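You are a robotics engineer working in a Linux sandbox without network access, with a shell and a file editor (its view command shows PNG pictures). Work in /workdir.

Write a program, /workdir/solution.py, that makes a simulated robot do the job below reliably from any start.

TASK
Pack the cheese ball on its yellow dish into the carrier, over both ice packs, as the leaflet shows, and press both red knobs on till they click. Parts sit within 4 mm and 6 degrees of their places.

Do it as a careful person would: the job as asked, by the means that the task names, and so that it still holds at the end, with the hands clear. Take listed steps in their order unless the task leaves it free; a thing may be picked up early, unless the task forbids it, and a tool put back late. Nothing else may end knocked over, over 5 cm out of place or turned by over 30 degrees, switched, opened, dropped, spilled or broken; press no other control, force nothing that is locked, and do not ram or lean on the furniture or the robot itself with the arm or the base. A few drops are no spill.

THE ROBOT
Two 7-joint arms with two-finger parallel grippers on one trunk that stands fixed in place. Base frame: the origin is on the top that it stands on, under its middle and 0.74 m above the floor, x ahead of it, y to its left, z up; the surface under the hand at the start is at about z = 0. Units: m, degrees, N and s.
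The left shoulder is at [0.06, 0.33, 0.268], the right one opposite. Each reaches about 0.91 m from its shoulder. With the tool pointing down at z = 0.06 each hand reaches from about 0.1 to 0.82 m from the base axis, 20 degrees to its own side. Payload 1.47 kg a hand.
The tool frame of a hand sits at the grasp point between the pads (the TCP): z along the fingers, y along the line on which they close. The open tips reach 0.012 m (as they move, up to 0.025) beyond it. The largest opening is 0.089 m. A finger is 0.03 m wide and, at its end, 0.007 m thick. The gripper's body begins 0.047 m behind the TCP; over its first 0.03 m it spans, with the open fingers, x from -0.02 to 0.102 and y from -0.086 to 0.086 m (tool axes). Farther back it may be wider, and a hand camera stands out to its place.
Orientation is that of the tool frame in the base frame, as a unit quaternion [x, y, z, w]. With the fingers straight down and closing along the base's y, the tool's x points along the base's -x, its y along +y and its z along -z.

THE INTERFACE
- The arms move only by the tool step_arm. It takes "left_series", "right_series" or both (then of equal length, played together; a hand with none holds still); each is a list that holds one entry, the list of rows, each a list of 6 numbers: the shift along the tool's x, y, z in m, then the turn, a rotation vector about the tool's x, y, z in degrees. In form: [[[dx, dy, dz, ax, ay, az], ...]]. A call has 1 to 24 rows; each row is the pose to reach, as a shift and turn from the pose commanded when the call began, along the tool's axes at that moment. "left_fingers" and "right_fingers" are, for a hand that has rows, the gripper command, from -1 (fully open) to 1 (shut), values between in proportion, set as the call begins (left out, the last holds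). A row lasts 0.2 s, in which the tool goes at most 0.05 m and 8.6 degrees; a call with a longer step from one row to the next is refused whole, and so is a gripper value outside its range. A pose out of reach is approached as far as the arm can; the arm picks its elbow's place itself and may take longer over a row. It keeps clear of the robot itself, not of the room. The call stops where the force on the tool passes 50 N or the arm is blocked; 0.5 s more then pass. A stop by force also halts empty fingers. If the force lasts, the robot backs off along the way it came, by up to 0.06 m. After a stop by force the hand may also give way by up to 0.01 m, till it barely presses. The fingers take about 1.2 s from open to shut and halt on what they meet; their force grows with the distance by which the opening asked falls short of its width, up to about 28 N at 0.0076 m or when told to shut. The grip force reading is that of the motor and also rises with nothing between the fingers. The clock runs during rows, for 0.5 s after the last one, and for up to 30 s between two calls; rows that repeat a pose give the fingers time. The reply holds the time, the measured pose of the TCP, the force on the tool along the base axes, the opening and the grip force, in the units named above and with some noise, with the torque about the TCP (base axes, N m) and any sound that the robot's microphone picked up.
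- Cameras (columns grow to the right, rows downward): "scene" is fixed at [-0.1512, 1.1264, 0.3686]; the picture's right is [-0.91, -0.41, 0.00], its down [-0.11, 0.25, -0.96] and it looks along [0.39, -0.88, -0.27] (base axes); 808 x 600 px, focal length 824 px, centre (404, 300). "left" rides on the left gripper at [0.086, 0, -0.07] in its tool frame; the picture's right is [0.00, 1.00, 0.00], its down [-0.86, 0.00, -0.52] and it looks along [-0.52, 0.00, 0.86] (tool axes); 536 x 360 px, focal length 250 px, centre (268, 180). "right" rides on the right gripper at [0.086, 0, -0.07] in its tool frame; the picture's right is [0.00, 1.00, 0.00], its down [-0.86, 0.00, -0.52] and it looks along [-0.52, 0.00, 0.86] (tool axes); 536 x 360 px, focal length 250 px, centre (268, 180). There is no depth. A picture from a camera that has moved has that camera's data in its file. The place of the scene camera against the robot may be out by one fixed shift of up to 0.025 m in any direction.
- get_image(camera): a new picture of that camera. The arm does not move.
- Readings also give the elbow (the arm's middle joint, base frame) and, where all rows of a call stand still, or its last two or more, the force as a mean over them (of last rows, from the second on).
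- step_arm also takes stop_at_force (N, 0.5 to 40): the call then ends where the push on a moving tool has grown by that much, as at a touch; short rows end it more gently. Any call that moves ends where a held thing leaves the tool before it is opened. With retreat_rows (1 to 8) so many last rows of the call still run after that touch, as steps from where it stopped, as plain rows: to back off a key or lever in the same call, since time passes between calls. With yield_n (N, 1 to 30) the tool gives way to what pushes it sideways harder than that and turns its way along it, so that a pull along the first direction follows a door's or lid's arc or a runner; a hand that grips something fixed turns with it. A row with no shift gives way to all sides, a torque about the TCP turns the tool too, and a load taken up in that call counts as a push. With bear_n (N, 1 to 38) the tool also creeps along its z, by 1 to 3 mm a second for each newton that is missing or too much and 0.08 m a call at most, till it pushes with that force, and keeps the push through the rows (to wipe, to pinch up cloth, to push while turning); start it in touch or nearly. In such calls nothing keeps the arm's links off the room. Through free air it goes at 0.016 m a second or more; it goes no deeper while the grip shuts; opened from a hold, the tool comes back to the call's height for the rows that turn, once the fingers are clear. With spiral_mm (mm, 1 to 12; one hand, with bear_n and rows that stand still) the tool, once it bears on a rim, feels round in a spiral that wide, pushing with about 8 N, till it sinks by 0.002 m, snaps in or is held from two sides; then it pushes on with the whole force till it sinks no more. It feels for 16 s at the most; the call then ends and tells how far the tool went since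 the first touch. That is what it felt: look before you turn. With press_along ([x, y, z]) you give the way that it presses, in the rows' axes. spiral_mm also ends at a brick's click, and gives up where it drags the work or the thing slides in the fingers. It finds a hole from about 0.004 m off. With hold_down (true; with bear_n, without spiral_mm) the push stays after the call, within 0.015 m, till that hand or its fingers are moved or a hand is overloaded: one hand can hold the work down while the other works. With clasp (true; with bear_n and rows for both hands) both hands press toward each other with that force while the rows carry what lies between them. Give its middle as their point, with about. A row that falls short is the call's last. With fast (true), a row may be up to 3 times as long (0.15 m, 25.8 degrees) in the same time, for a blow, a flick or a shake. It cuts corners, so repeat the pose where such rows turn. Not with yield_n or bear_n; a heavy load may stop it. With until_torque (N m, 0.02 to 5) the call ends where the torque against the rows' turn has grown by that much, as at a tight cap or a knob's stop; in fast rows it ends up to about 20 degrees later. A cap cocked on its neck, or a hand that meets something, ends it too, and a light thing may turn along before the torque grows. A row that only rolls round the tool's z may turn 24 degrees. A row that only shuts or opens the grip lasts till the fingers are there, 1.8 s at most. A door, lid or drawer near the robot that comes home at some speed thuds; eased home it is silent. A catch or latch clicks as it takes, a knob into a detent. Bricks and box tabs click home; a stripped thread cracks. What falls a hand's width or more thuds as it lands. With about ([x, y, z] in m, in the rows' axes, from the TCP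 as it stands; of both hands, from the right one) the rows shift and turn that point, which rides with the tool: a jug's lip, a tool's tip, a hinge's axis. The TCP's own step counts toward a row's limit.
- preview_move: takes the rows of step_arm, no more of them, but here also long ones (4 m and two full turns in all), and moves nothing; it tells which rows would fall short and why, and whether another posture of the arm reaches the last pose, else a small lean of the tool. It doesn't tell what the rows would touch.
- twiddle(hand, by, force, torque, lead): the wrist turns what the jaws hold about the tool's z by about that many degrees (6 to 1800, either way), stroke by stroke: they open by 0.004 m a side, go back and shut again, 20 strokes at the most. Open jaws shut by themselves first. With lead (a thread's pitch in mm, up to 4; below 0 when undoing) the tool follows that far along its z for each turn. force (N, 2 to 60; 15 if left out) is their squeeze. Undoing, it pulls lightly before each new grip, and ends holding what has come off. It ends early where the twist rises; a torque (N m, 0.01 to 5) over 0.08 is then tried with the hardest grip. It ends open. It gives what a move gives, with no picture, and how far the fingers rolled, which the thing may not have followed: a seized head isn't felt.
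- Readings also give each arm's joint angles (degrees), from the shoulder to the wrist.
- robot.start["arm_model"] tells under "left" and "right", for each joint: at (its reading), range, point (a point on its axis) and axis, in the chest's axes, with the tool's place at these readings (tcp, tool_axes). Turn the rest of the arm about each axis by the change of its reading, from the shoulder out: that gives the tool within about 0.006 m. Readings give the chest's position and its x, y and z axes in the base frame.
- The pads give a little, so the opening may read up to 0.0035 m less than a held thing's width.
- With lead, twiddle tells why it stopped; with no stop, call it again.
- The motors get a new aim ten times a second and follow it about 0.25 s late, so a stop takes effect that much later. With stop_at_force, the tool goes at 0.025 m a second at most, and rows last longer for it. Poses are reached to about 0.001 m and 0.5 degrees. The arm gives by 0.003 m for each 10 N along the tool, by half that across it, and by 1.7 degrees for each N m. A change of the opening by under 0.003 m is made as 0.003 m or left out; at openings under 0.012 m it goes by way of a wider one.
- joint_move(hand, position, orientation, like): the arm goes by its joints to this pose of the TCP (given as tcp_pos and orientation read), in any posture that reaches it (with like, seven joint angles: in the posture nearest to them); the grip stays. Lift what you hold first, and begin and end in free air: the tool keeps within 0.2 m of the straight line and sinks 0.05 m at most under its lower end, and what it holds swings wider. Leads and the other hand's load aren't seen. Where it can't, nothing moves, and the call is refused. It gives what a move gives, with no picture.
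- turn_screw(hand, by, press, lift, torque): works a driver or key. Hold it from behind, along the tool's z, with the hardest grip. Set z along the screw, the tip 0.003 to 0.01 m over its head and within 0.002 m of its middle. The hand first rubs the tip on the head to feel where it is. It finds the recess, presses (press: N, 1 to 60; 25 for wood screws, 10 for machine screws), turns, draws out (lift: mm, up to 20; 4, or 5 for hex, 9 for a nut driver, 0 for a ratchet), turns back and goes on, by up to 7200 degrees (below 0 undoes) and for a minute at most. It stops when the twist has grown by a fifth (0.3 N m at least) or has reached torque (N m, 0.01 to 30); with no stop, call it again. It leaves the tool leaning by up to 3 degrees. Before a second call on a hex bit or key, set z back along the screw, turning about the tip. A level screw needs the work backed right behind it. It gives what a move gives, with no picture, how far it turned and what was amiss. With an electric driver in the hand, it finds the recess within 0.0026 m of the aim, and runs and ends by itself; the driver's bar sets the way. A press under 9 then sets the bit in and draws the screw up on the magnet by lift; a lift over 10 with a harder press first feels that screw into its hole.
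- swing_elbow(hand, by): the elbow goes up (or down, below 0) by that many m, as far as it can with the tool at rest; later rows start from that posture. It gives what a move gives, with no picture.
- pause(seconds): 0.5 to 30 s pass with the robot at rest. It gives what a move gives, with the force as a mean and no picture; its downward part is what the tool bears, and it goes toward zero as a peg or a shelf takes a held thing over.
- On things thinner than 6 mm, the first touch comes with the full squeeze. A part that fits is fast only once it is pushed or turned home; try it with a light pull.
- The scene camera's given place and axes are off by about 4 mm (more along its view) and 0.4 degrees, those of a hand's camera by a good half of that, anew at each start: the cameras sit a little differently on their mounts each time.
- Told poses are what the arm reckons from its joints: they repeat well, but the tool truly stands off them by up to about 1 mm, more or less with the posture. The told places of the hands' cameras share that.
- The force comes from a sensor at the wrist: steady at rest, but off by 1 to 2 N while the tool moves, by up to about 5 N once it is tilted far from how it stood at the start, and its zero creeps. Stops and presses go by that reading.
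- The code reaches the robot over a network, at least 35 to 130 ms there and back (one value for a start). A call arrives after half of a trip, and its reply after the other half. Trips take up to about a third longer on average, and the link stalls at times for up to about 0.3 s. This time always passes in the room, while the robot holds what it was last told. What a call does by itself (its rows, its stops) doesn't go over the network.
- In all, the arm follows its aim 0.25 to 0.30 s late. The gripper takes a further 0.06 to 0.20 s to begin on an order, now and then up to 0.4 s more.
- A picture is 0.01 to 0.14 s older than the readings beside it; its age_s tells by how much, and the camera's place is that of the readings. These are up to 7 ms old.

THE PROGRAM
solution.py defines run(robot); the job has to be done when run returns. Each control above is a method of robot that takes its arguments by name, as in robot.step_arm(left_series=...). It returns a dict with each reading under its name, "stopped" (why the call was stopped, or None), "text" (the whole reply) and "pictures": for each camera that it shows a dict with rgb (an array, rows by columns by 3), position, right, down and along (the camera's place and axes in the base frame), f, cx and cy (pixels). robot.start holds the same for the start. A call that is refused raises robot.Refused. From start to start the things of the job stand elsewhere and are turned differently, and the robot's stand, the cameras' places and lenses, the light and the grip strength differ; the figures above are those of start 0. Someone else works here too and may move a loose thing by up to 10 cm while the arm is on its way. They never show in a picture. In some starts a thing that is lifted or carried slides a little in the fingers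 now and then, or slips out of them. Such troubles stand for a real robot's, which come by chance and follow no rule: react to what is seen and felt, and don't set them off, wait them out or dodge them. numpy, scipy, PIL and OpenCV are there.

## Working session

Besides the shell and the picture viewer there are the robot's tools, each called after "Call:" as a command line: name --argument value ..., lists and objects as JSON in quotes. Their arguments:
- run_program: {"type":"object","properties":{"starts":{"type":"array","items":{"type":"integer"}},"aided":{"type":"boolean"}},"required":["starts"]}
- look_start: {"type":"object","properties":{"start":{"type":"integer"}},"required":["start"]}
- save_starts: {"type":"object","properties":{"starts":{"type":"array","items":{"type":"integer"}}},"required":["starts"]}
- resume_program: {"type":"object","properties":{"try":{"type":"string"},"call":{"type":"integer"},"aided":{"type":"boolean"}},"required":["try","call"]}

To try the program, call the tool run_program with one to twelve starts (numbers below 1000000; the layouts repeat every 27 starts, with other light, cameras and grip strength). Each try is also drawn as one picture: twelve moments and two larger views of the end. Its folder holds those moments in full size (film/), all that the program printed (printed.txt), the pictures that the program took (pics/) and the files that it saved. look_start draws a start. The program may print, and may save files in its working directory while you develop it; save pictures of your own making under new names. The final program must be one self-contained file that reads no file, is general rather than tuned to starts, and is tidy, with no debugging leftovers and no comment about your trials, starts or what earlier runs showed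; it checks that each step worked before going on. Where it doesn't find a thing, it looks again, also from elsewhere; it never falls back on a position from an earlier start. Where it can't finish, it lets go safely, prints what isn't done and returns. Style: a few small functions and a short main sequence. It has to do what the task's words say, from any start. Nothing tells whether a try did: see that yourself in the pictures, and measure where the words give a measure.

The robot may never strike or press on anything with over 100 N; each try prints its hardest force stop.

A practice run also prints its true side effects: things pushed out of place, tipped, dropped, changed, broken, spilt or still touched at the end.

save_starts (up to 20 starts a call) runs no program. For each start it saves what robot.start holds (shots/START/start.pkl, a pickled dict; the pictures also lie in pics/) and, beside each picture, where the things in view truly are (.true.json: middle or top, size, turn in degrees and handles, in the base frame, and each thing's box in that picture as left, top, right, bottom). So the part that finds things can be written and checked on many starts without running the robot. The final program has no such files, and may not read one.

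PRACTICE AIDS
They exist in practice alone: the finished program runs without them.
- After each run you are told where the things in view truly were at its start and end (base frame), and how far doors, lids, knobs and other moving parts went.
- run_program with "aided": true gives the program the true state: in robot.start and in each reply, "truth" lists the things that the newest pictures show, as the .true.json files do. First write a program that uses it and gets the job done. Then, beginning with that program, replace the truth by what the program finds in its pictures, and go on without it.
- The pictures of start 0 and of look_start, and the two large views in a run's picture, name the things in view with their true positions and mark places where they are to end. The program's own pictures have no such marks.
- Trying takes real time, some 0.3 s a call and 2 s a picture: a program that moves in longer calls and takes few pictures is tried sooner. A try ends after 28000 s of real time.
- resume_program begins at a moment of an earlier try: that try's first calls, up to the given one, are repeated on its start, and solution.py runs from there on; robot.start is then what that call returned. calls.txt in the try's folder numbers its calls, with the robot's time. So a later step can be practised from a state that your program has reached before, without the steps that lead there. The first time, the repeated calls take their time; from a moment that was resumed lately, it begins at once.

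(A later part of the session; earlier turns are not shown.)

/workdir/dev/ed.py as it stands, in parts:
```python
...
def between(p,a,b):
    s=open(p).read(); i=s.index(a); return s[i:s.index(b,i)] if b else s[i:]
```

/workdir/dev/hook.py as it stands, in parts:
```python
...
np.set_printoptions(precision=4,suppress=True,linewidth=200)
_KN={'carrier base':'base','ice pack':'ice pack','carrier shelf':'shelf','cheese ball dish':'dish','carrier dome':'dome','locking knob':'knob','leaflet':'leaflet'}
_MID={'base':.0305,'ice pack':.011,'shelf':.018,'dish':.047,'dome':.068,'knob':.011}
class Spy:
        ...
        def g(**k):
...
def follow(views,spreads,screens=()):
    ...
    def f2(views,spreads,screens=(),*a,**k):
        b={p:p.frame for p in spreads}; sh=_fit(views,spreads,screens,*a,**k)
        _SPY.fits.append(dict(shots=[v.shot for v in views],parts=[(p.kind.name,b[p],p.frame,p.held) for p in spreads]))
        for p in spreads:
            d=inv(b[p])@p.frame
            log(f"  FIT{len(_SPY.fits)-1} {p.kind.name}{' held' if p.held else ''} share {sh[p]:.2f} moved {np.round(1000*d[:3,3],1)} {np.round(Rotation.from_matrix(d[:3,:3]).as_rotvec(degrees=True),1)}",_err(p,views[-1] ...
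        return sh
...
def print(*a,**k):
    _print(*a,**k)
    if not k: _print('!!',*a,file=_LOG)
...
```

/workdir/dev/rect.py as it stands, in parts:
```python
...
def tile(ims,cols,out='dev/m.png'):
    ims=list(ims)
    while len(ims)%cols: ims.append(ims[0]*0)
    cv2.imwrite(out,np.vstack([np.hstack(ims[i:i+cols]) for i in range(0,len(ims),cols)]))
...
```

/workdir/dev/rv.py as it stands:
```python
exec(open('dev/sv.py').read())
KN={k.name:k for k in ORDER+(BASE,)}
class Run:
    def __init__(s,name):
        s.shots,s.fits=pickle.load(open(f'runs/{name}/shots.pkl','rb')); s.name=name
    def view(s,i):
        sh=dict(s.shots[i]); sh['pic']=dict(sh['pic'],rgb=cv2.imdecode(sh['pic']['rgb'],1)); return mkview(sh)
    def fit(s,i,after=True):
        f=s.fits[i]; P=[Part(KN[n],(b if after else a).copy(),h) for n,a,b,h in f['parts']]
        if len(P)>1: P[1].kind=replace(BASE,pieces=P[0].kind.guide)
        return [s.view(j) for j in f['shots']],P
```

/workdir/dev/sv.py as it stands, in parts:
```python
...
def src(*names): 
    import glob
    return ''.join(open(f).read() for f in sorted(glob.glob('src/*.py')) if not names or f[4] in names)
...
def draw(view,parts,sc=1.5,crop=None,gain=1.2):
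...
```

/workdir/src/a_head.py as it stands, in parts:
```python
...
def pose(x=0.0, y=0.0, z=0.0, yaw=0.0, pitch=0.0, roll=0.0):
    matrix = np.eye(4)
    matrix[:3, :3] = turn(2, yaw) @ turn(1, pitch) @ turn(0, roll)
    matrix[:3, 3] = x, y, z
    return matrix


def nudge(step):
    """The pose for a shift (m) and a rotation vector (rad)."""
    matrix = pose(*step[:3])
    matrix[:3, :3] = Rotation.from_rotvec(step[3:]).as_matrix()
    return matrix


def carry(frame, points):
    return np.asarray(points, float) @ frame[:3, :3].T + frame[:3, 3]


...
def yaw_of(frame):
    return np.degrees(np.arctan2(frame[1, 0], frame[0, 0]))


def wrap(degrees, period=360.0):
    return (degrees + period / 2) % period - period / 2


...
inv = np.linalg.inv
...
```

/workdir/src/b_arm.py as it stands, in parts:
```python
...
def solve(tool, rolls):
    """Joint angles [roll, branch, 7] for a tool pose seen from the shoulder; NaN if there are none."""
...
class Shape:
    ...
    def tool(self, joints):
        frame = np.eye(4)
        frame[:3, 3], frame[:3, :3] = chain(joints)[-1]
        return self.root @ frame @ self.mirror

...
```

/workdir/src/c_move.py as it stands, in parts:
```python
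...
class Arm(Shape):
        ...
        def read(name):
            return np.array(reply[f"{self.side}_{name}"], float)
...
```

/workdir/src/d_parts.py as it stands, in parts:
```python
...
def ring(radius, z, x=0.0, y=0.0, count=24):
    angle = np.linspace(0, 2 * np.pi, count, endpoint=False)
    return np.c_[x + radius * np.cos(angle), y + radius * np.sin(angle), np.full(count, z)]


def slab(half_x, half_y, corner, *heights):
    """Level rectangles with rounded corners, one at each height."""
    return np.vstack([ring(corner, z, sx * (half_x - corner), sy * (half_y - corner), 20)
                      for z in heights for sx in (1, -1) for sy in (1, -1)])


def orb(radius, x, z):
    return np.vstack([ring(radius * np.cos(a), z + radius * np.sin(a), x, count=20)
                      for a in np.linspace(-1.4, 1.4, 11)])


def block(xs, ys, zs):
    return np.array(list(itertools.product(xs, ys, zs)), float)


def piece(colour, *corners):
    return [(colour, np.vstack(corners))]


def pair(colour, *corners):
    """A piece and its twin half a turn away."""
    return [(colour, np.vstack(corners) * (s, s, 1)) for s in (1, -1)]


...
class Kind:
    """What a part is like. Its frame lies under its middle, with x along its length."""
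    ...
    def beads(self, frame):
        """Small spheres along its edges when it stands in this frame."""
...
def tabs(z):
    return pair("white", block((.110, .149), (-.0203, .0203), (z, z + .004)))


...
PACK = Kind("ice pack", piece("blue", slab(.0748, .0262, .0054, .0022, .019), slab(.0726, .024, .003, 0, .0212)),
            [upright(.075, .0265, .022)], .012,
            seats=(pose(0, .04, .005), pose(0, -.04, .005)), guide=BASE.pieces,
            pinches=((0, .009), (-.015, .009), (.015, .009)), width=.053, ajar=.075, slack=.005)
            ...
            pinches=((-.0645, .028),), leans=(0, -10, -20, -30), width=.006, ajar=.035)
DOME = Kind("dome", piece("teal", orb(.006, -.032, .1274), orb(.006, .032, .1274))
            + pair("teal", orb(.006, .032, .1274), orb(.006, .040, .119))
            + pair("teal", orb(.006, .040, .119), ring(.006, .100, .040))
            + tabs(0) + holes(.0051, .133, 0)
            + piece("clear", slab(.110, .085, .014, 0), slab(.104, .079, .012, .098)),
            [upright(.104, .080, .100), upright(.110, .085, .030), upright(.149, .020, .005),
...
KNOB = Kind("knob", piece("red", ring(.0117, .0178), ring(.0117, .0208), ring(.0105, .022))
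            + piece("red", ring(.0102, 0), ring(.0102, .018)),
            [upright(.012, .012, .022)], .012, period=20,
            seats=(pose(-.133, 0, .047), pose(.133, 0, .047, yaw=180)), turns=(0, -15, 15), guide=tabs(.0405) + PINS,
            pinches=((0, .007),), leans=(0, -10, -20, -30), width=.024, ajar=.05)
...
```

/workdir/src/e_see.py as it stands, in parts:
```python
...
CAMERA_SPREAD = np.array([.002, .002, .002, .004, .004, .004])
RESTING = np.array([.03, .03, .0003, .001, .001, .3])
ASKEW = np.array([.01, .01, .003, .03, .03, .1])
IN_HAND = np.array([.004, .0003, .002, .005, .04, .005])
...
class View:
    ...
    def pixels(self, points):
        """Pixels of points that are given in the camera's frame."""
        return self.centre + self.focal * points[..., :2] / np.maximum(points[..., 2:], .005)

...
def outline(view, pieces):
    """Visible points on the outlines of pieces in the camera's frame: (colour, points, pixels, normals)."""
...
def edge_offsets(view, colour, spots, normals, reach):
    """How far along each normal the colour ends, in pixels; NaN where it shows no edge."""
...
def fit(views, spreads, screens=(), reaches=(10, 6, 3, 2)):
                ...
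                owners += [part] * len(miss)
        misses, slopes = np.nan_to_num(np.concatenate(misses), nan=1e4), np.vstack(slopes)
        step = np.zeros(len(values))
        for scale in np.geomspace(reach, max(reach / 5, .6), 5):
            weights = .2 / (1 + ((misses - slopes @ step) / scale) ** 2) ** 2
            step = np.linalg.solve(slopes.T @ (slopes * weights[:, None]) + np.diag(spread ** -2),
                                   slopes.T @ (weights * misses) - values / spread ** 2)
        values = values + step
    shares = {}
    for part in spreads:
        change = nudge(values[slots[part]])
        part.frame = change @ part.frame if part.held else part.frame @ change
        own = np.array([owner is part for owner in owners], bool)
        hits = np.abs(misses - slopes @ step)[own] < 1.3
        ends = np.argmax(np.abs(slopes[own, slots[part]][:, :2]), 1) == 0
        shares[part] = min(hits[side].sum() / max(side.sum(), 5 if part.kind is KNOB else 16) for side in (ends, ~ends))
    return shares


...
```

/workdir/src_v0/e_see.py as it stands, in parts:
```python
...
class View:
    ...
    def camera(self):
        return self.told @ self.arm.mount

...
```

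```bash
cd /workdir; for s in 0 3; do echo "#### $s"; grep -E "FIT|LOWER|=====|!!" runs/011_start$s/log.txt | grep -v nowhere | sed 's/ moved / /; s/  */ /g' | cut -c1-130 | awk '/FIT/{k=$1 $2; if(k==last[$2]) {} } {print}' | grep -v "ice pack" | sed -n '1,200p' | awk '/=====|!!|LOWER/{print;next} /share 0\.[0-6]/{print;next}'; done; grep -oh "de [0-9]*" runs/011_start*/log.txt | awk '{print $2}' | sort -n | awk '{a[NR]=$1} END{print a[int(NR*.5)],a[int(NR*.9)],a[int(NR*.99)],a[NR]}'
```

```text
#### 0
 FIT3 base share 0.50 [-2.9 0.4 0. ] [ 0. -0. -0.] err [ 1.6 -0.6 -0.5] yaw 0.4 tilt 0.0/0
 FIT4 base share 0.22 [ 0. -0.1 -0. ] [-0. -0. -0.1] err [ 1.6 -0.5 -0.5] yaw 0.2 tilt 0.0/0
!! Trying again: the base is not where it was.
 FIT5 base share 0.31 [-2.1 -0.3 -0. ] [ 0. 0. -0.2] err [ 2. 0.3 -0.5] yaw 0.1 tilt 0.0/0
 FIT12 base share 0.19 [ 0.7 -0.7 -0. ] [-0. -0. 0.1] err [-1.1 1.2 -0.6] yaw 0.3 tilt 0.0/0
!! Trying again: the base is not where it was.
 FIT13 base share 0.44 [ 0.9 1.6 -0. ] [-0. -0. 0.4] err [-1.2 1.2 -0.5] yaw 0.3 tilt 0.0/0
 FIT14 base share 0.31 [-1.7 0.7 -0. ] [-0. -0. -0.] err [ 0.3 0. -0.6] yaw 0.2 tilt 0.0/0
 FIT15 base share 0.48 [ 0.9 -0. -0. ] [-0. -0. -0.] err [-0.5 0.3 -0.6] yaw 0.2 tilt 0.0/0
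 FIT16 base share 0.68 [-0.7 -1.2 -0. ] [-0. -0. 0.3] err [-0.5 -1.7 -0.6] yaw 0.5 tilt 0.0/0
===== shelf right cost 0.32 lean -0.0 
 FIT18 shelf share 0.07 [23.4 -6.1 -0. ] [-0. -0. 1.] err [ 35.6 -43. 0. ] yaw 0.6 tilt 0.0/0
!! Trying again: the shelf is not where it was.
===== shelf right cost 0.5 lean -0.0 
 LOWER shelf above 0.1
===== dish left cost 0.95 lean -20.0 
 FIT28 dish share 0.68 [ 0.6 -0.1 -0. ] [ 0. -0. 0.] err [-2.9 0.1 -0.1] yaw 8.4 tilt 0.0/0
 FIT29 dish held share 0.51 [ 0.2 0.1 -0.1] [ 0. -0.2 0. ] err [ 0.7 -0.2 -0.6] yaw 0.4 tilt 0.2/0
 FIT29 base share 0.55 [ 0.7 0.5 -0. ] [-0. -0. 0.1] err [-0.3 0.9 -0.5] yaw 0.4 tilt 0.0/0
 FIT30 dish held share 0.39 [-1.6 0.1 0.2] [ 0. -1.2 0. ] err [ 2.6 -0.8 -0.6] yaw 0.4 tilt 1.1/1
 FIT30 base share 0.56 [ 0.5 0.4 -0. ] [-0. -0. 0.2] err [-0.9 0.6 -0.6] yaw 0.5 tilt 0.0/0
 FIT31 dish held share 0.54 [ 0.4 0.1 -0.2] [0. 0.2 0. ] err [ 2.1 -0.7 -0.8] yaw 0.5 tilt 0.9/1
 FIT31 base share 0.54 [-0.8 -0.1 -0. ] [-0. -0. -0.1] err [-0.1 0.4 -0.6] yaw 0.4 tilt 0.0/0
 LOWER dish above -1.1
 FIT32 base share 0.47 [ 0.2 2. -0. ] [-0. -0. 0.1] err [-0.9 -1.4 -0.6] yaw 0.5 tilt 0.0/0
===== dome left cost 0.1 lean -0.0 
 FIT33 dome share 0.56 [-0.9 0.7 -0.1] [-0. -0. 0.] err [-3. -1.4 -0.1] yaw 0.3 tilt 0.0/0
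 FIT34 dome share 0.42 [ 1.6 -0.4 -0.1] [ 0. -0. -0.] err [-3.1 0.3 -0.2] yaw 0.3 tilt 0.0/0
 FIT35 dome share 0.47 [-0.3 0.1 -0.1] [ 0. -0. -0.] err [-3.1 -0.1 -0.4] yaw 0.2 tilt 0.0/0
 FIT36 dome held share 0.45 [-4. 0. -5.9] [-0. 1.3 -0.1] err [ 0.1 0.5 -6.6] yaw -0.0 tilt 1.3/1
 FIT37 dome held share 0.38 [-0.6 -0. -0.7] [-0. 0.1 0. ] err [ 0.5 0.5 -7.1] yaw -0.5 tilt 0.1/1
 FIT38 dome held share 0.38 [-0.1 -0. -0.4] [-0. 0. 0.] err [ 0.5 0.5 -7.5] yaw -0.5 tilt 0.1/1
 LOWER dome above -3.7
 FIT39 dome share 0.43 [ 1. 2. -2.3] [-0.2 -0.8 -0. ] err [-1.3 -0.9 -3.7] yaw 0.4 tilt 0.9/0
 FIT39 base share 0.55 [ 1.8 2.3 -0. ] [ 0. -0. 0.2] err [-2.1 -0.4 -0.4] yaw 0.6 tilt 0.0/0
!! Giving up: the knob could not be packed. Not packed: knob, knob.
#### 3
 FIT3 base share 0.00 [-0.1 1.6 0. ] [ 0. 0. -0.1] err [ 0.4 1.7 -0.5] yaw -0.2 tilt 0.0/0
!! Trying again: the base is not where it was.
 FIT4 base share 0.06 [-3.3 2.1 0. ] [ 0. -0. 0.1] err [-0.1 -1.6 -0.5] yaw 0.0 tilt 0.0/0
!! Trying again: the base is not where it was.
 FIT9 base share 0.62 [ 1.2 1.2 -0. ] [-0. -0. 0.1] err [ 1.2 1.6 -0.5] yaw 0.1 tilt 0.0/0
 FIT16 base share 0.44 [-2.7 0.9 -0. ] [0. 0. 0.1] err [ 0.8 -0.7 -0.5] yaw 0.2 tilt 0.0/0
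===== shelf right cost 0.55 lean 10.0 
 FIT23 base share 0.57 [ 0.8 1.6 -0. ] [0. 0. 0.] err [ 0.9 2.7 -0.5] yaw 0.3 tilt 0.0/0
 LOWER shelf above -0.3
===== dish right cost 0.55 lean -10.0 
 FIT30 base share 0.42 [-0.7 0.7 -0.1] [-0. -0. 0.1] err [ 1.3 0.6 -0.5] yaw 0.3 tilt 0.0/0
 FIT31 base share 0.52 [ 0.4 0.2 -0.1] [ 0. 0. -0.] err [ 1.1 1.1 -0.6] yaw 0.3 tilt 0.0/0
 FIT32 base share 0.46 [-0.1 -0.1 -0.1] [0. 0. 0.] err [ 1.2 1. -0.7] yaw 0.3 tilt 0.0/0
 LOWER dish above 0.1
 FIT33 base share 0.36 [-0.1 -2. -0. ] [-0. -0. -0.1] err [ 3.1 0.6 -0.7] yaw 0.2 tilt 0.0/0
===== dome left cost 0.45 lean 10.0 
 FIT37 dome held share 0.58 [ 1.4 0.1 -4. ] [ 0.1 -0.1 -0.1] err [-0.9 -1.4 -5. ] yaw 0.1 tilt 0.1/0
 FIT38 dome held share 0.59 [ 0.9 0.1 -0.4] [ 0. -0.3 -0. ] err [-1.1 -0.4 -6.1] yaw 0.0 tilt 0.4/0
 FIT39 dome held share 0.59 [-0. 0. -0.3] [ 0. -0. -0.] err [-1.1 -0.4 -6.4] yaw 0.0 tilt 0.4/0
 LOWER dome above -3.8
 FIT40 dome share 0.50 [ 3. -1.1 -3.4] [-0.1 2.5 -0.1] err [ 0.6 4.8 -4.7] yaw 0.2 tilt 2.5/0
 FIT40 base share 0.69 [ 1.4 -1.3 0. ] [-0. -0. 0.2] err [-0.8 0.3 -0.3] yaw 0.4 tilt 0.0/0
!! Trying again: the dome sits 4 mm and 2 degrees off its place.
!! Giving up: the dome could not be packed. Not packed: dome, knob, knob.
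3 7 11 24
```

```bash
cd /workdir; cat > dev/t7.py <<'E'
exec(open('dev/rv.py').read())
R=Run('011_start3'); ims=[]
idx=[i for i,f in enumerate(R.fits) if f['parts'][0][0]=='dome' and len(f['parts'])==2]
print([(i,R.fits[i]['shots'],R.fits[i]['parts'][0][3]) for i in idx])
seen=[]
for i in idx:
    if len(R.fits[i]['shots'])==1:
        V,P=R.fit(i); ims.append(draw(V[-1],P,1,gain=1.1))
last=R.fits[idx[-1]]['shots'][-1]
tile(ims[-3:]+[draw(R.view(j),[],1) for j in (last+1,last+2,last+4)],3)
E
python dev/t7.py
```

```text
[(37, [61], True), (38, [62], True), (39, [61, 62], True), (40, [63], False)]
```

View /workdir/dev/m.png

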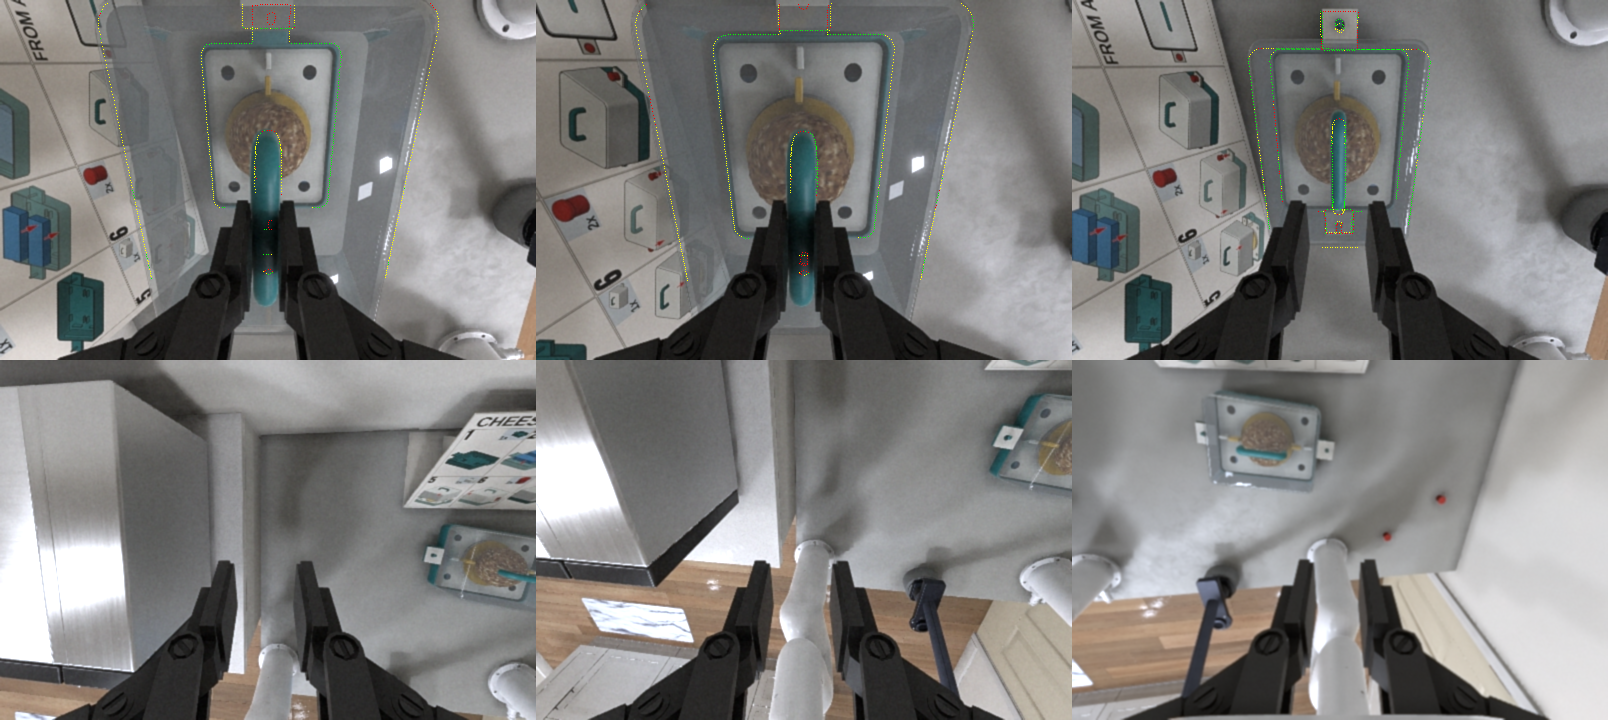

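```bash
cd /workdir; cat >> dev/rv.py <<'E'
def fitdraw(V,P,spreads,sc=1,gain=1.2,reaches=(22,14,8,5,3,2)):
    """fit, then draw with the estimated camera error applied"""
    sh=fit(V,dict(zip(P,spreads)),P[:1] if len(P)>1 else (),reaches)
    v=copy.copy(V[-1]); v.camera=v.camera@nudge(fit.errors[v.side]); 
    im=cv2.resize(np.clip(v.rgb[...,::-1]*gain,0,255).astype(np.uint8),None,fx=sc,fy=sc,interpolation=cv2.INTER_CUBIC)
    for k,p in enumerate(P):
        pc=lambda q:[(c,carry(inv(v.camera)@(v.tool@q.frame if q.held else q.frame),x)) for c,x in q.kind.pieces]
        for col,pts,sp,n in outline(v,pc(p)+([('cover',x) for c,x in pc(P[0]) if c!='clear'] if k else [])):
            for q,e in zip(sp,edge_offsets(v,col,sp,n,4)): cv2.circle(im,tuple(np.round((q+.5)*sc-.5).astype(int).tolist()),0,(0,255,0) if abs(e)<1.3 else (0,255,255) if abs(e)<9 else (0,0,255),-1 if sc<1.5 else 2)
    cv2.putText(im,' '.join(f'{sh[p]:.2f}' for p in P),(5,20),0,.6,(0,0,255),2)
    return im
exec(src('e').replace("    shares = {}\n    for part in spreads:\n","    fit.errors={k:values[slots[k]] for k in ('left','right')}\n    shares = {}\n    for part in spreads:\n"))
E
cat > dev/t7.py <<'E'
exec(open('dev/rv.py').read())
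ims=[]
for r,i in (('011_start3',3),('011_start3',16),('011_start0',4),('011_start0',30)):
    V,P=Run(r).fit(i,False); ims.append(fitdraw(V,P,[IN_HAND,RESTING],1.5))
tile(ims,2)
E
python dev/t7.py
```

```text
(no output)
```

View /workdir/dev/m.png

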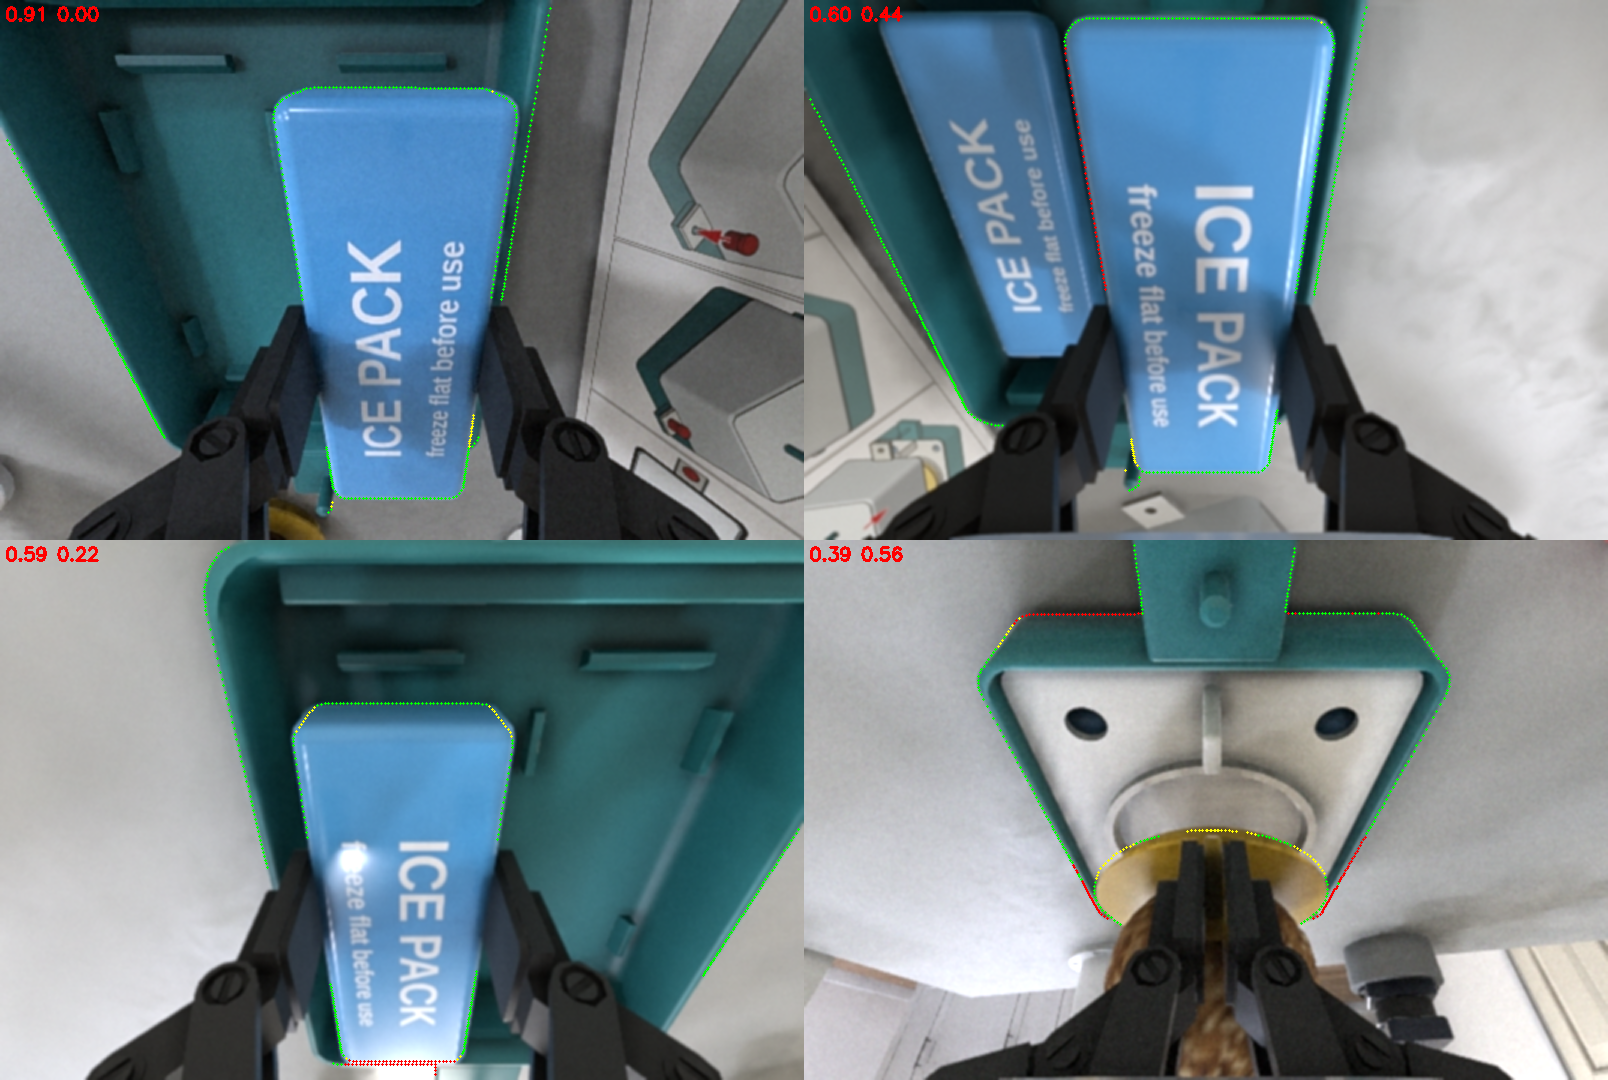

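```bash
cd /workdir; cat > dev/dims.py <<'E'
exec(open('dev/rv.py').read())
from scipy.optimize import least_squares
MID={'base':.0305,'ice pack':.011,'shelf':.018,'dish':.047,'dome':.0685,'knob':.011}
TN={'base':'carrier base','ice pack':'ice pack','shelf':'carrier shelf','dish':'cheese ball dish','dome':'carrier dome','knob':'locking knob'}
def truth_of(R,shot,name,near):
    T=[t for t in R.shots[shot]['truth'] or () if t['name']==TN[name]]
    if not T: return None
    t=min(T,key=lambda t:np.linalg.norm(near[:3,3]-t['centre'])); y=yaw_of(near)
    return pose(*t['centre'][:2],t['centre'][2]-MID[name],y+(0 if name=='knob' else wrap(t['yaw']-y,180))),t.get('tilt',0)
def samples(runs,names):
    out=[]
    for r in runs:
        R=Run(r)
        for i,f in enumerate(R.fits):
            if len(f['shots'])>1: continue
            v=None
            for k,(n,a,b,h) in enumerate(f['parts']):
                if n in names:
                    v=v or R.view(f['shots'][0]); t=truth_of(R,f['shots'][0],n,v.tool@b if h else b)
                    if t and t[1]<2: out.append(dict(run=r,v=v,name=n,frame=t[0],held=h,k=k,first=f['parts'][0]))
    return out
def solve_dims(S,models,d0,sig,rounds=(8,5,3,3)):
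    cams=sorted({(s['run'],s['v'].side) for s in S}); nd=len(d0); x=np.zeros(nd+6*len(cams)+6*len(S))
    sg=np.r_[sig,np.tile(CAMERA_SPREAD*.7,len(cams)),np.concatenate([[.0005,.0005,.0005,.008,.008,.006] if s['held'] else [.0005,.0005,.0003,.001,.001,.006] for s in S])]
    def place(x,j,M):
        s=S[j]; c=cams.index((s['run'],s['v'].side)); room=inv(s['v'].camera@nudge(x[nd+6*c:nd+6*c+6])); o=nd+6*len(cams)+6*j
        return room,[(col,carry(room@s['frame']@nudge(x[o:o+6]),p)) for col,p in M[s['name'] if not s['k'] else 'under '+s['first'][0]]]
    for reach in rounds:
        M=models(d0+x[:nd]); C=[]
        for j,s in enumerate(S):
            v=s['v']; room,pc=place(x,j,M); extra=[]
            if s['k']:
                n,a,b,h=s['first']; extra=[('cover',carry(room@(v.tool@b if h else b),p)) for c,p in KN[n].pieces if c!='clear']
            cs=[]
            for col,pts,sp,n in outline(v,pc+extra):
                if col=='hole': continue
                k=np.argmin([np.abs((v.pixels(p)@n.T).max(0)-np.sum(sp*n,1)).mean() if c==col else 1e9 for c,p in pc])
                o=edge_offsets(v,col,sp,n,reach); ok=np.isfinite(o); cs.append((k,n[ok],(np.sum(sp*n,1)+o)[ok]))
            C.append(cs)
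        def part_res(x,j,M):
            pc=place(x,j,M)[1]; return np.concatenate([np.zeros(0)]+[(S[j]['v'].pixels(pc[k][1])@n.T).max(0)-m for k,n,m in C[j]])
        for it in range(3):
            H=np.diag(sg**-2.); g=-x/sg**2; M=models(d0+x[:nd]); Ms=[models(d0+x[:nd]+1e-5*np.eye(nd)[i]) for i in range(nd)]; al=[]
            for j,s in enumerate(S):
                r=part_res(x,j,M); c=cams.index((s['run'],s['v'].side)); o=nd+6*len(cams)+6*j
                idx=list(range(nd))+list(range(nd+6*c,nd+6*c+6))+list(range(o,o+6)); J=[]
                for i in idx:
                    y=x.copy(); y[i]+=1e-5; J.append((part_res(y,j,Ms[i] if i<nd else M)-r)/1e-5)
                J=np.array(J).T; w=.2/(1+(r/max(reach/3,.8))**2)**2; H[np.ix_(idx,idx)]+=J.T@(J*w[:,None]); g[idx]-=J.T@(w*r); al.append(r)
            x=x+np.linalg.solve(H,g)
        al=np.concatenate(al); print(reach,len(al),np.median(np.abs(al)).round(2),np.round(1000*(d0+x[:nd]),1))
    print('cams',np.round(1000*x[nd:nd+6*len(cams)].reshape(-1,6),1).tolist())
    return d0+x[:nd]
E
cat > dev/t8.py <<'E'
exec(open('dev/dims.py').read())
S=samples([f'011_start{i}' for i in range(4)],['dome']); print(len(S))
def models(d):
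    r,hx,hz,ex,ez,fz,bx,by,tx,ty,tz,tc,t0,t1,tw=d
    return {'dome':piece("teal", orb(r, -hx, hz), orb(r, hx, hz))+ pair("teal", orb(r, hx, hz), orb(r, ex, ez))+ pair("teal", orb(r, ex, ez), ring(r, fz, ex))
      + pair("white", block((t0,t1), (-tw,tw), (0,.004)))+ piece("clear", slab(bx, by, .014, 0), slab(tx,ty,tc,tz))}
d0=np.array([.006,.032,.1274,.040,.119,.1,.110,.085,.104,.079,.098,.012,.110,.149,.0203])
solve_dims(S,models,d0,np.full(len(d0),.004),(14,10,6,4,3))
E
python dev/t8.py
```

```text
20
14 7545 0.77 [  6.4  32.2 125.9  40.1 118.2  97.  110.   85.  103.4  78.1  95.6  11.2 109.9 149.   19.9]
10 7638 0.62 [  6.4  32.4 126.7  39.9 119.4  97.5 110.4  84.8 103.7  78.4  95.4  12.6 109.6 149.2  20. ]
6 7615 0.57 [  6.4  32.8 127.3  39.8 120.2  98.2 110.8  84.8 103.9  78.4  96.   13.2 109.6 149.6  20.1]
4 7519 0.56 [  6.3  33.1 127.7  39.7 120.8  98.8 111.   84.8 103.9  78.5  96.3  13.6 109.9 149.6  20.1]
3 7450 0.55 [  6.3  33.8 127.7  39.7 120.9  98.8 110.9  84.9 103.9  78.5  96.9  13.8 110.  150.7  20.2]
cams [[-2.1, 1.9, -2.7, -1.9, -2.1, 1.1], [1.2, -1.0, 0.7, -0.2, 1.1, -0.6], [0.4, 0.2, 5.1, -1.5, 1.5, -1.2], [0.7, 2.1, -1.1, 0.0, -0.2, -2.0]]
```

```bash
cd /workdir; python - <<'E'
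import sys,re; sys.path.insert(0,'dev'); from ed import *
sub('src/d_parts.py',between('src/d_parts.py','DOME = Kind(','            + tabs(0)'),
'''DOME = Kind("dome", piece("teal", orb(.0063, -.033, .1274), orb(.0063, .033, .1274))
            + pair("teal", orb(.0063, .033, .1274), orb(.0063, .040, .1205))
            + pair("teal", orb(.0063, .040, .1205), ring(.0063, .098, .040))
''','slab(.104, .079, .012, .098)','slab(.1038, .0784, .0133, .096)')
sub('src/e_see.py','''        shares[part] = min(hits[side].sum() / max(side.sum(), 5 if part.kind is KNOB else 16) for side in (ends, ~ends))
''','''        shares[part] = min(hits.sum() / (12 if part.kind is KNOB else 50),
                           *((hits[side].sum() + 3) / (side.sum() + 3) for side in (ends, ~ends)))
''')
E
cat > dev/ev.py <<'E'
exec(open('dev/dims.py').read())
import collections,glob
def cases(runs):
    """(tag, run, views, parts at their priors, truths)"""
    for r in runs:
        R=Run(r)
        for i,f in enumerate(R.fits):
            if len(f['shots'])==1 and i+1<len(R.fits) and len(R.fits[i+1]['shots'])>1 and R.fits[i+1]['shots'][-1]==f['shots'][0]:
                V,P=R.fit(i,False); V=[R.view(j) for j in R.fits[i+1]['shots']]; tag='place' if P[0].held else 'pick'
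                if P[0].held: P[0].frame=R.fit(i-1,False)[1][0].frame
            elif len(f['shots'])==1 and len(f['parts'])==2 and not f['parts'][0][3]: V,P=R.fit(i,False); tag='insp'
            else: continue
            T=[truth_of(R,f['shots'][0],p.kind.name,V[-1].tool@p.frame if p.held else p.frame) for p in P]
            if all(T): yield tag,r,i,V,P,[t[0] for t in T]
def report(runs,do,only=None):
    E=collections.defaultdict(list)
    for tag,r,i,V,P,T in cases(runs):
        if only and not only(tag,P[0].kind.name): continue
        sh=do(tag,V,P); F=[V[-1].tool@p.frame if p.held else p.frame for p in P]; m=pose(z=MID[P[0].kind.name])
        e=inv(T[0]@m)@F[0]@m if len(P)==1 else inv(inv(T[1])@T[0]@m)@inv(F[1])@F[0]@m
        if np.linalg.norm(e[:3,3])>.02: continue
        E[tag,P[0].kind.name].append([*1000*e[:3,3],*Rotation.from_matrix(e[:3,:3]).as_rotvec(degrees=True)[1:],*([sh[p] for p in P]*2)[:2]])
    for k in sorted(E):
        a=np.array(E[k]); print(f'{k[0]:5} {k[1]:8} n={len(a):2} mean',a[:,:5].mean(0).round(1),'max',np.abs(a[:,:5]).max(0).round(1),'minshare',a[:,5:].min(0).round(2))
def standard(tag,V,P,hand=None):
    sp=dict(zip(P,{'pick':[RESTING],'place':[IN_HAND if hand is None else hand,RESTING],'insp':[ASKEW,RESTING]}[tag])); sc=P[:1] if len(P)>1 else ()
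    sh=fit(V[-1:],sp,sc,(22,14,8,5,3,2))
    if len(V)>1: fit(V,sp,sc,(4,3,2))
    return sh
E
cat > dev/t8.py <<'E'
exec(open('dev/ev.py').read())
runs=[f'011_start{i}' for i in range(4)]
report(runs,standard)
print('tight'); report(runs,lambda t,V,P:standard(t,V,P,np.array([.002,.0003,.0007,.005,.012,.005])),lambda t,n:t=='place')
E
python dev/t8.py
```

```text
insp  dish     n= 4 mean [-0.3  0.2  0.3 -0.2 -0.4] max [0.6 0.7 0.5 0.4 1.6] minshare [0.89 0.39]
insp  dome     n= 4 mean [ 0.2 -0.  -0.4  0.7 -0.1] max [4.4 1.3 1.5 3.1 0.2] minshare [0.5  0.52]
insp  ice pack n= 8 mean [-0.3  0.2  0.3  0.1 -0.1] max [1.3 0.7 0.8 0.5 1. ] minshare [0.44 0.7 ]
insp  shelf    n= 4 mean [ 1.8  0.3  1.   0.1 -0.4] max [2.5 1.  1.6 0.5 0.8] minshare [0.81 0.51]
pick  dish     n= 6 mean [-2.2 -0.8  0.   0.   1.5] max [4.5 3.  0.1 0.  8.4] minshare [0.6 0.6]
pick  dome     n= 4 mean [-1.2 -0.1  0.5 -0.  -0.2] max [2.7 3.2 0.7 0.  0.5] minshare [0.33 0.33]
pick  ice pack n=10 mean [-0.7 -0.6  0.  -0.   0.1] max [2.9 3.3 0.4 0.  0.4] minshare [0.68 0.68]
pick  shelf    n= 4 mean [ 0.4 -1.   0.1  0.  -0.3] max [1.7 1.3 0.3 0.  0.4] minshare [0.71 0.71]
place dish     n= 4 mean [-0.6  0.4  0.2 -0.3 -0.4] max [1.9 0.6 0.5 0.8 0.8] minshare [0.5  0.51]
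place dome     n= 4 mean [ 0.7 -0.3 -3.6 -0.2 -0.1] max [2.9 1.1 6.4 0.8 0.8] minshare [0.48 0.98]
place ice pack n= 8 mean [-0.3  0.1 -0.3  0.2 -0.1] max [1.1 0.5 1.8 1.5 0.8] minshare [0.62 0.5 ]
place shelf    n= 4 mean [-0.4  0.4  0.6 -0.1 -0.1] max [0.8 0.8 1.3 0.3 0.1] minshare [0.84 0.53]
tight
place dish     n= 4 mean [-0.5  0.4  0.1 -0.1 -0.4] max [1.9 0.6 0.5 0.7 0.8] minshare [0.48 0.52]
place dome     n= 4 mean [-0.1 -0.4 -1.7 -0.1 -0.1] max [1.2 1.1 2.5 0.7 0.9] minshare [0.44 0.95]
place ice pack n= 8 mean [-0.3  0.1 -0.   0.  -0.2] max [1.2 0.6 0.9 0.5 1.1] minshare [0.61 0.43]
place shelf    n= 4 mean [-0.4  0.4  0.6  0.  -0.1] max [0.8 0.9 1.  0.2 0.1] minshare [0.83 0.53]
```

```bash
cd /workdir; cat > dev/t8.py <<'E'
exec(open('dev/ev.py').read())
runs=[f'011_start{i}' for i in range(4)]
R=Run('011_start0'); ims=[]
for i in (26,27):
    V,P=R.fit(i,False); ims.append(fitdraw(V,P,[RESTING],1.5)[:400,150:650])
V,P=R.fit(34,False); ims.append(fitdraw(V,P,[RESTING],1.5)[:400,150:650])
tile(ims,3)
RESTING=np.array([.008,.008,.0003,.001,.001,.02])
for ASKEW in (np.array([.01, .01, .003, .03, .03, .1]),np.array([.004, .004, .002, .012, .012, .04])):
  print(ASKEW)
  for tag,r,i,V,P,T in cases(runs+['010_start1']):
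    if tag!='insp' or P[0].kind is PACK: continue
    seat=inv(P[1].frame)@P[0].frame; sh=standard(tag,V,P); d=P[0].kind.beads(P[0].frame)[:,:3]-P[0].kind.beads(P[1].frame@seat)[:,:3]
    print('  ',r,P[0].kind.name,'xy',np.round(1000*np.linalg.norm(d.mean(0)[:2]),1),'z',np.round(1000*d[:,2].mean(),1),'zmax',np.round(1000*d[:,2].max(),1),round(sh[P[0]],2))
report(runs,standard,lambda t,n:t=='pick')
E
python dev/t8.py
```

```text
[0.01  0.01  0.003 0.03  0.03  0.1  ]
   011_start0 shelf xy 1.0 z 1.1 zmax 1.7 0.96
   011_start0 dish xy 1.8 z -0.1 zmax 0.4 0.89
   011_start0 dome xy 1.5 z -0.6 zmax 0.2 0.51
   011_start1 shelf xy 2.6 z 0.3 zmax 1.4 0.8
   011_start1 dish xy 0.8 z -0.1 zmax 0.4 0.98
   011_start1 dome xy 2.1 z 0.4 zmax 1.6 0.78
   011_start2 shelf xy 0.7 z 0.4 zmax 1.9 0.87
   011_start2 dish xy 1.1 z 0.0 zmax 0.2 0.98
   011_start2 dome xy 1.0 z 1.4 zmax 2.0 0.82
   011_start3 shelf xy 1.4 z 0.4 zmax 0.7 0.91
   011_start3 dish xy 2.0 z -0.6 zmax -0.4 0.93
   011_start3 dome xy 2.3 z -0.9 zmax 7.3 0.58
   010_start1 shelf xy 4.4 z 5.0 zmax 8.8 0.97
   010_start1 shelf xy 4.0 z 4.6 zmax 8.0 0.97
[0.004 0.004 0.002 0.012 0.012 0.04 ]
   011_start0 shelf xy 1.0 z 0.9 zmax 1.2 0.96
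   011_start0 dish xy 1.6 z -0.0 zmax 0.1 0.91
   011_start0 dome xy 1.4 z -0.5 zmax -0.1 0.5
   011_start1 shelf xy 2.5 z 0.3 zmax 0.7 0.79
   011_start1 dish xy 0.9 z -0.1 zmax 0.0 0.98
   011_start1 dome xy 2.0 z 0.5 zmax 1.2 0.83
   011_start2 shelf xy 0.9 z 0.6 zmax 1.0 0.88
   011_start2 dish xy 1.1 z -0.1 zmax -0.0 0.98
   011_start2 dome xy 0.5 z 0.9 zmax 1.3 0.8
   011_start3 shelf xy 1.5 z 0.4 zmax 0.5 0.9
   011_start3 dish xy 1.9 z -0.4 zmax -0.4 0.92
   011_start3 dome xy 4.1 z -0.7 zmax 2.5 0.49
   010_start1 shelf xy 4.6 z 1.7 zmax 2.1 0.57
   010_start1 shelf xy 4.2 z 1.7 zmax 2.1 0.61
pick  dish     n= 6 mean [-2.1 -0.8  0.  -0.   0.1] max [4.4 3.  0.1 0.  1.1] minshare [0.58 0.58]
pick  dome     n= 4 mean [-1.2 -0.1  0.5 -0.  -0.2] max [2.7 3.2 0.7 0.  0.5] minshare [0.33 0.33]
pick  ice pack n=10 mean [-0.7 -0.6  0.  -0.   0.1] max [2.9 3.3 0.4 0.  0.4] minshare [0.68 0.68]
pick  shelf    n= 4 mean [ 0.4 -1.   0.1  0.  -0.3] max [1.7 1.3 0.3 0.  0.4] minshare [0.71 0.71]
```

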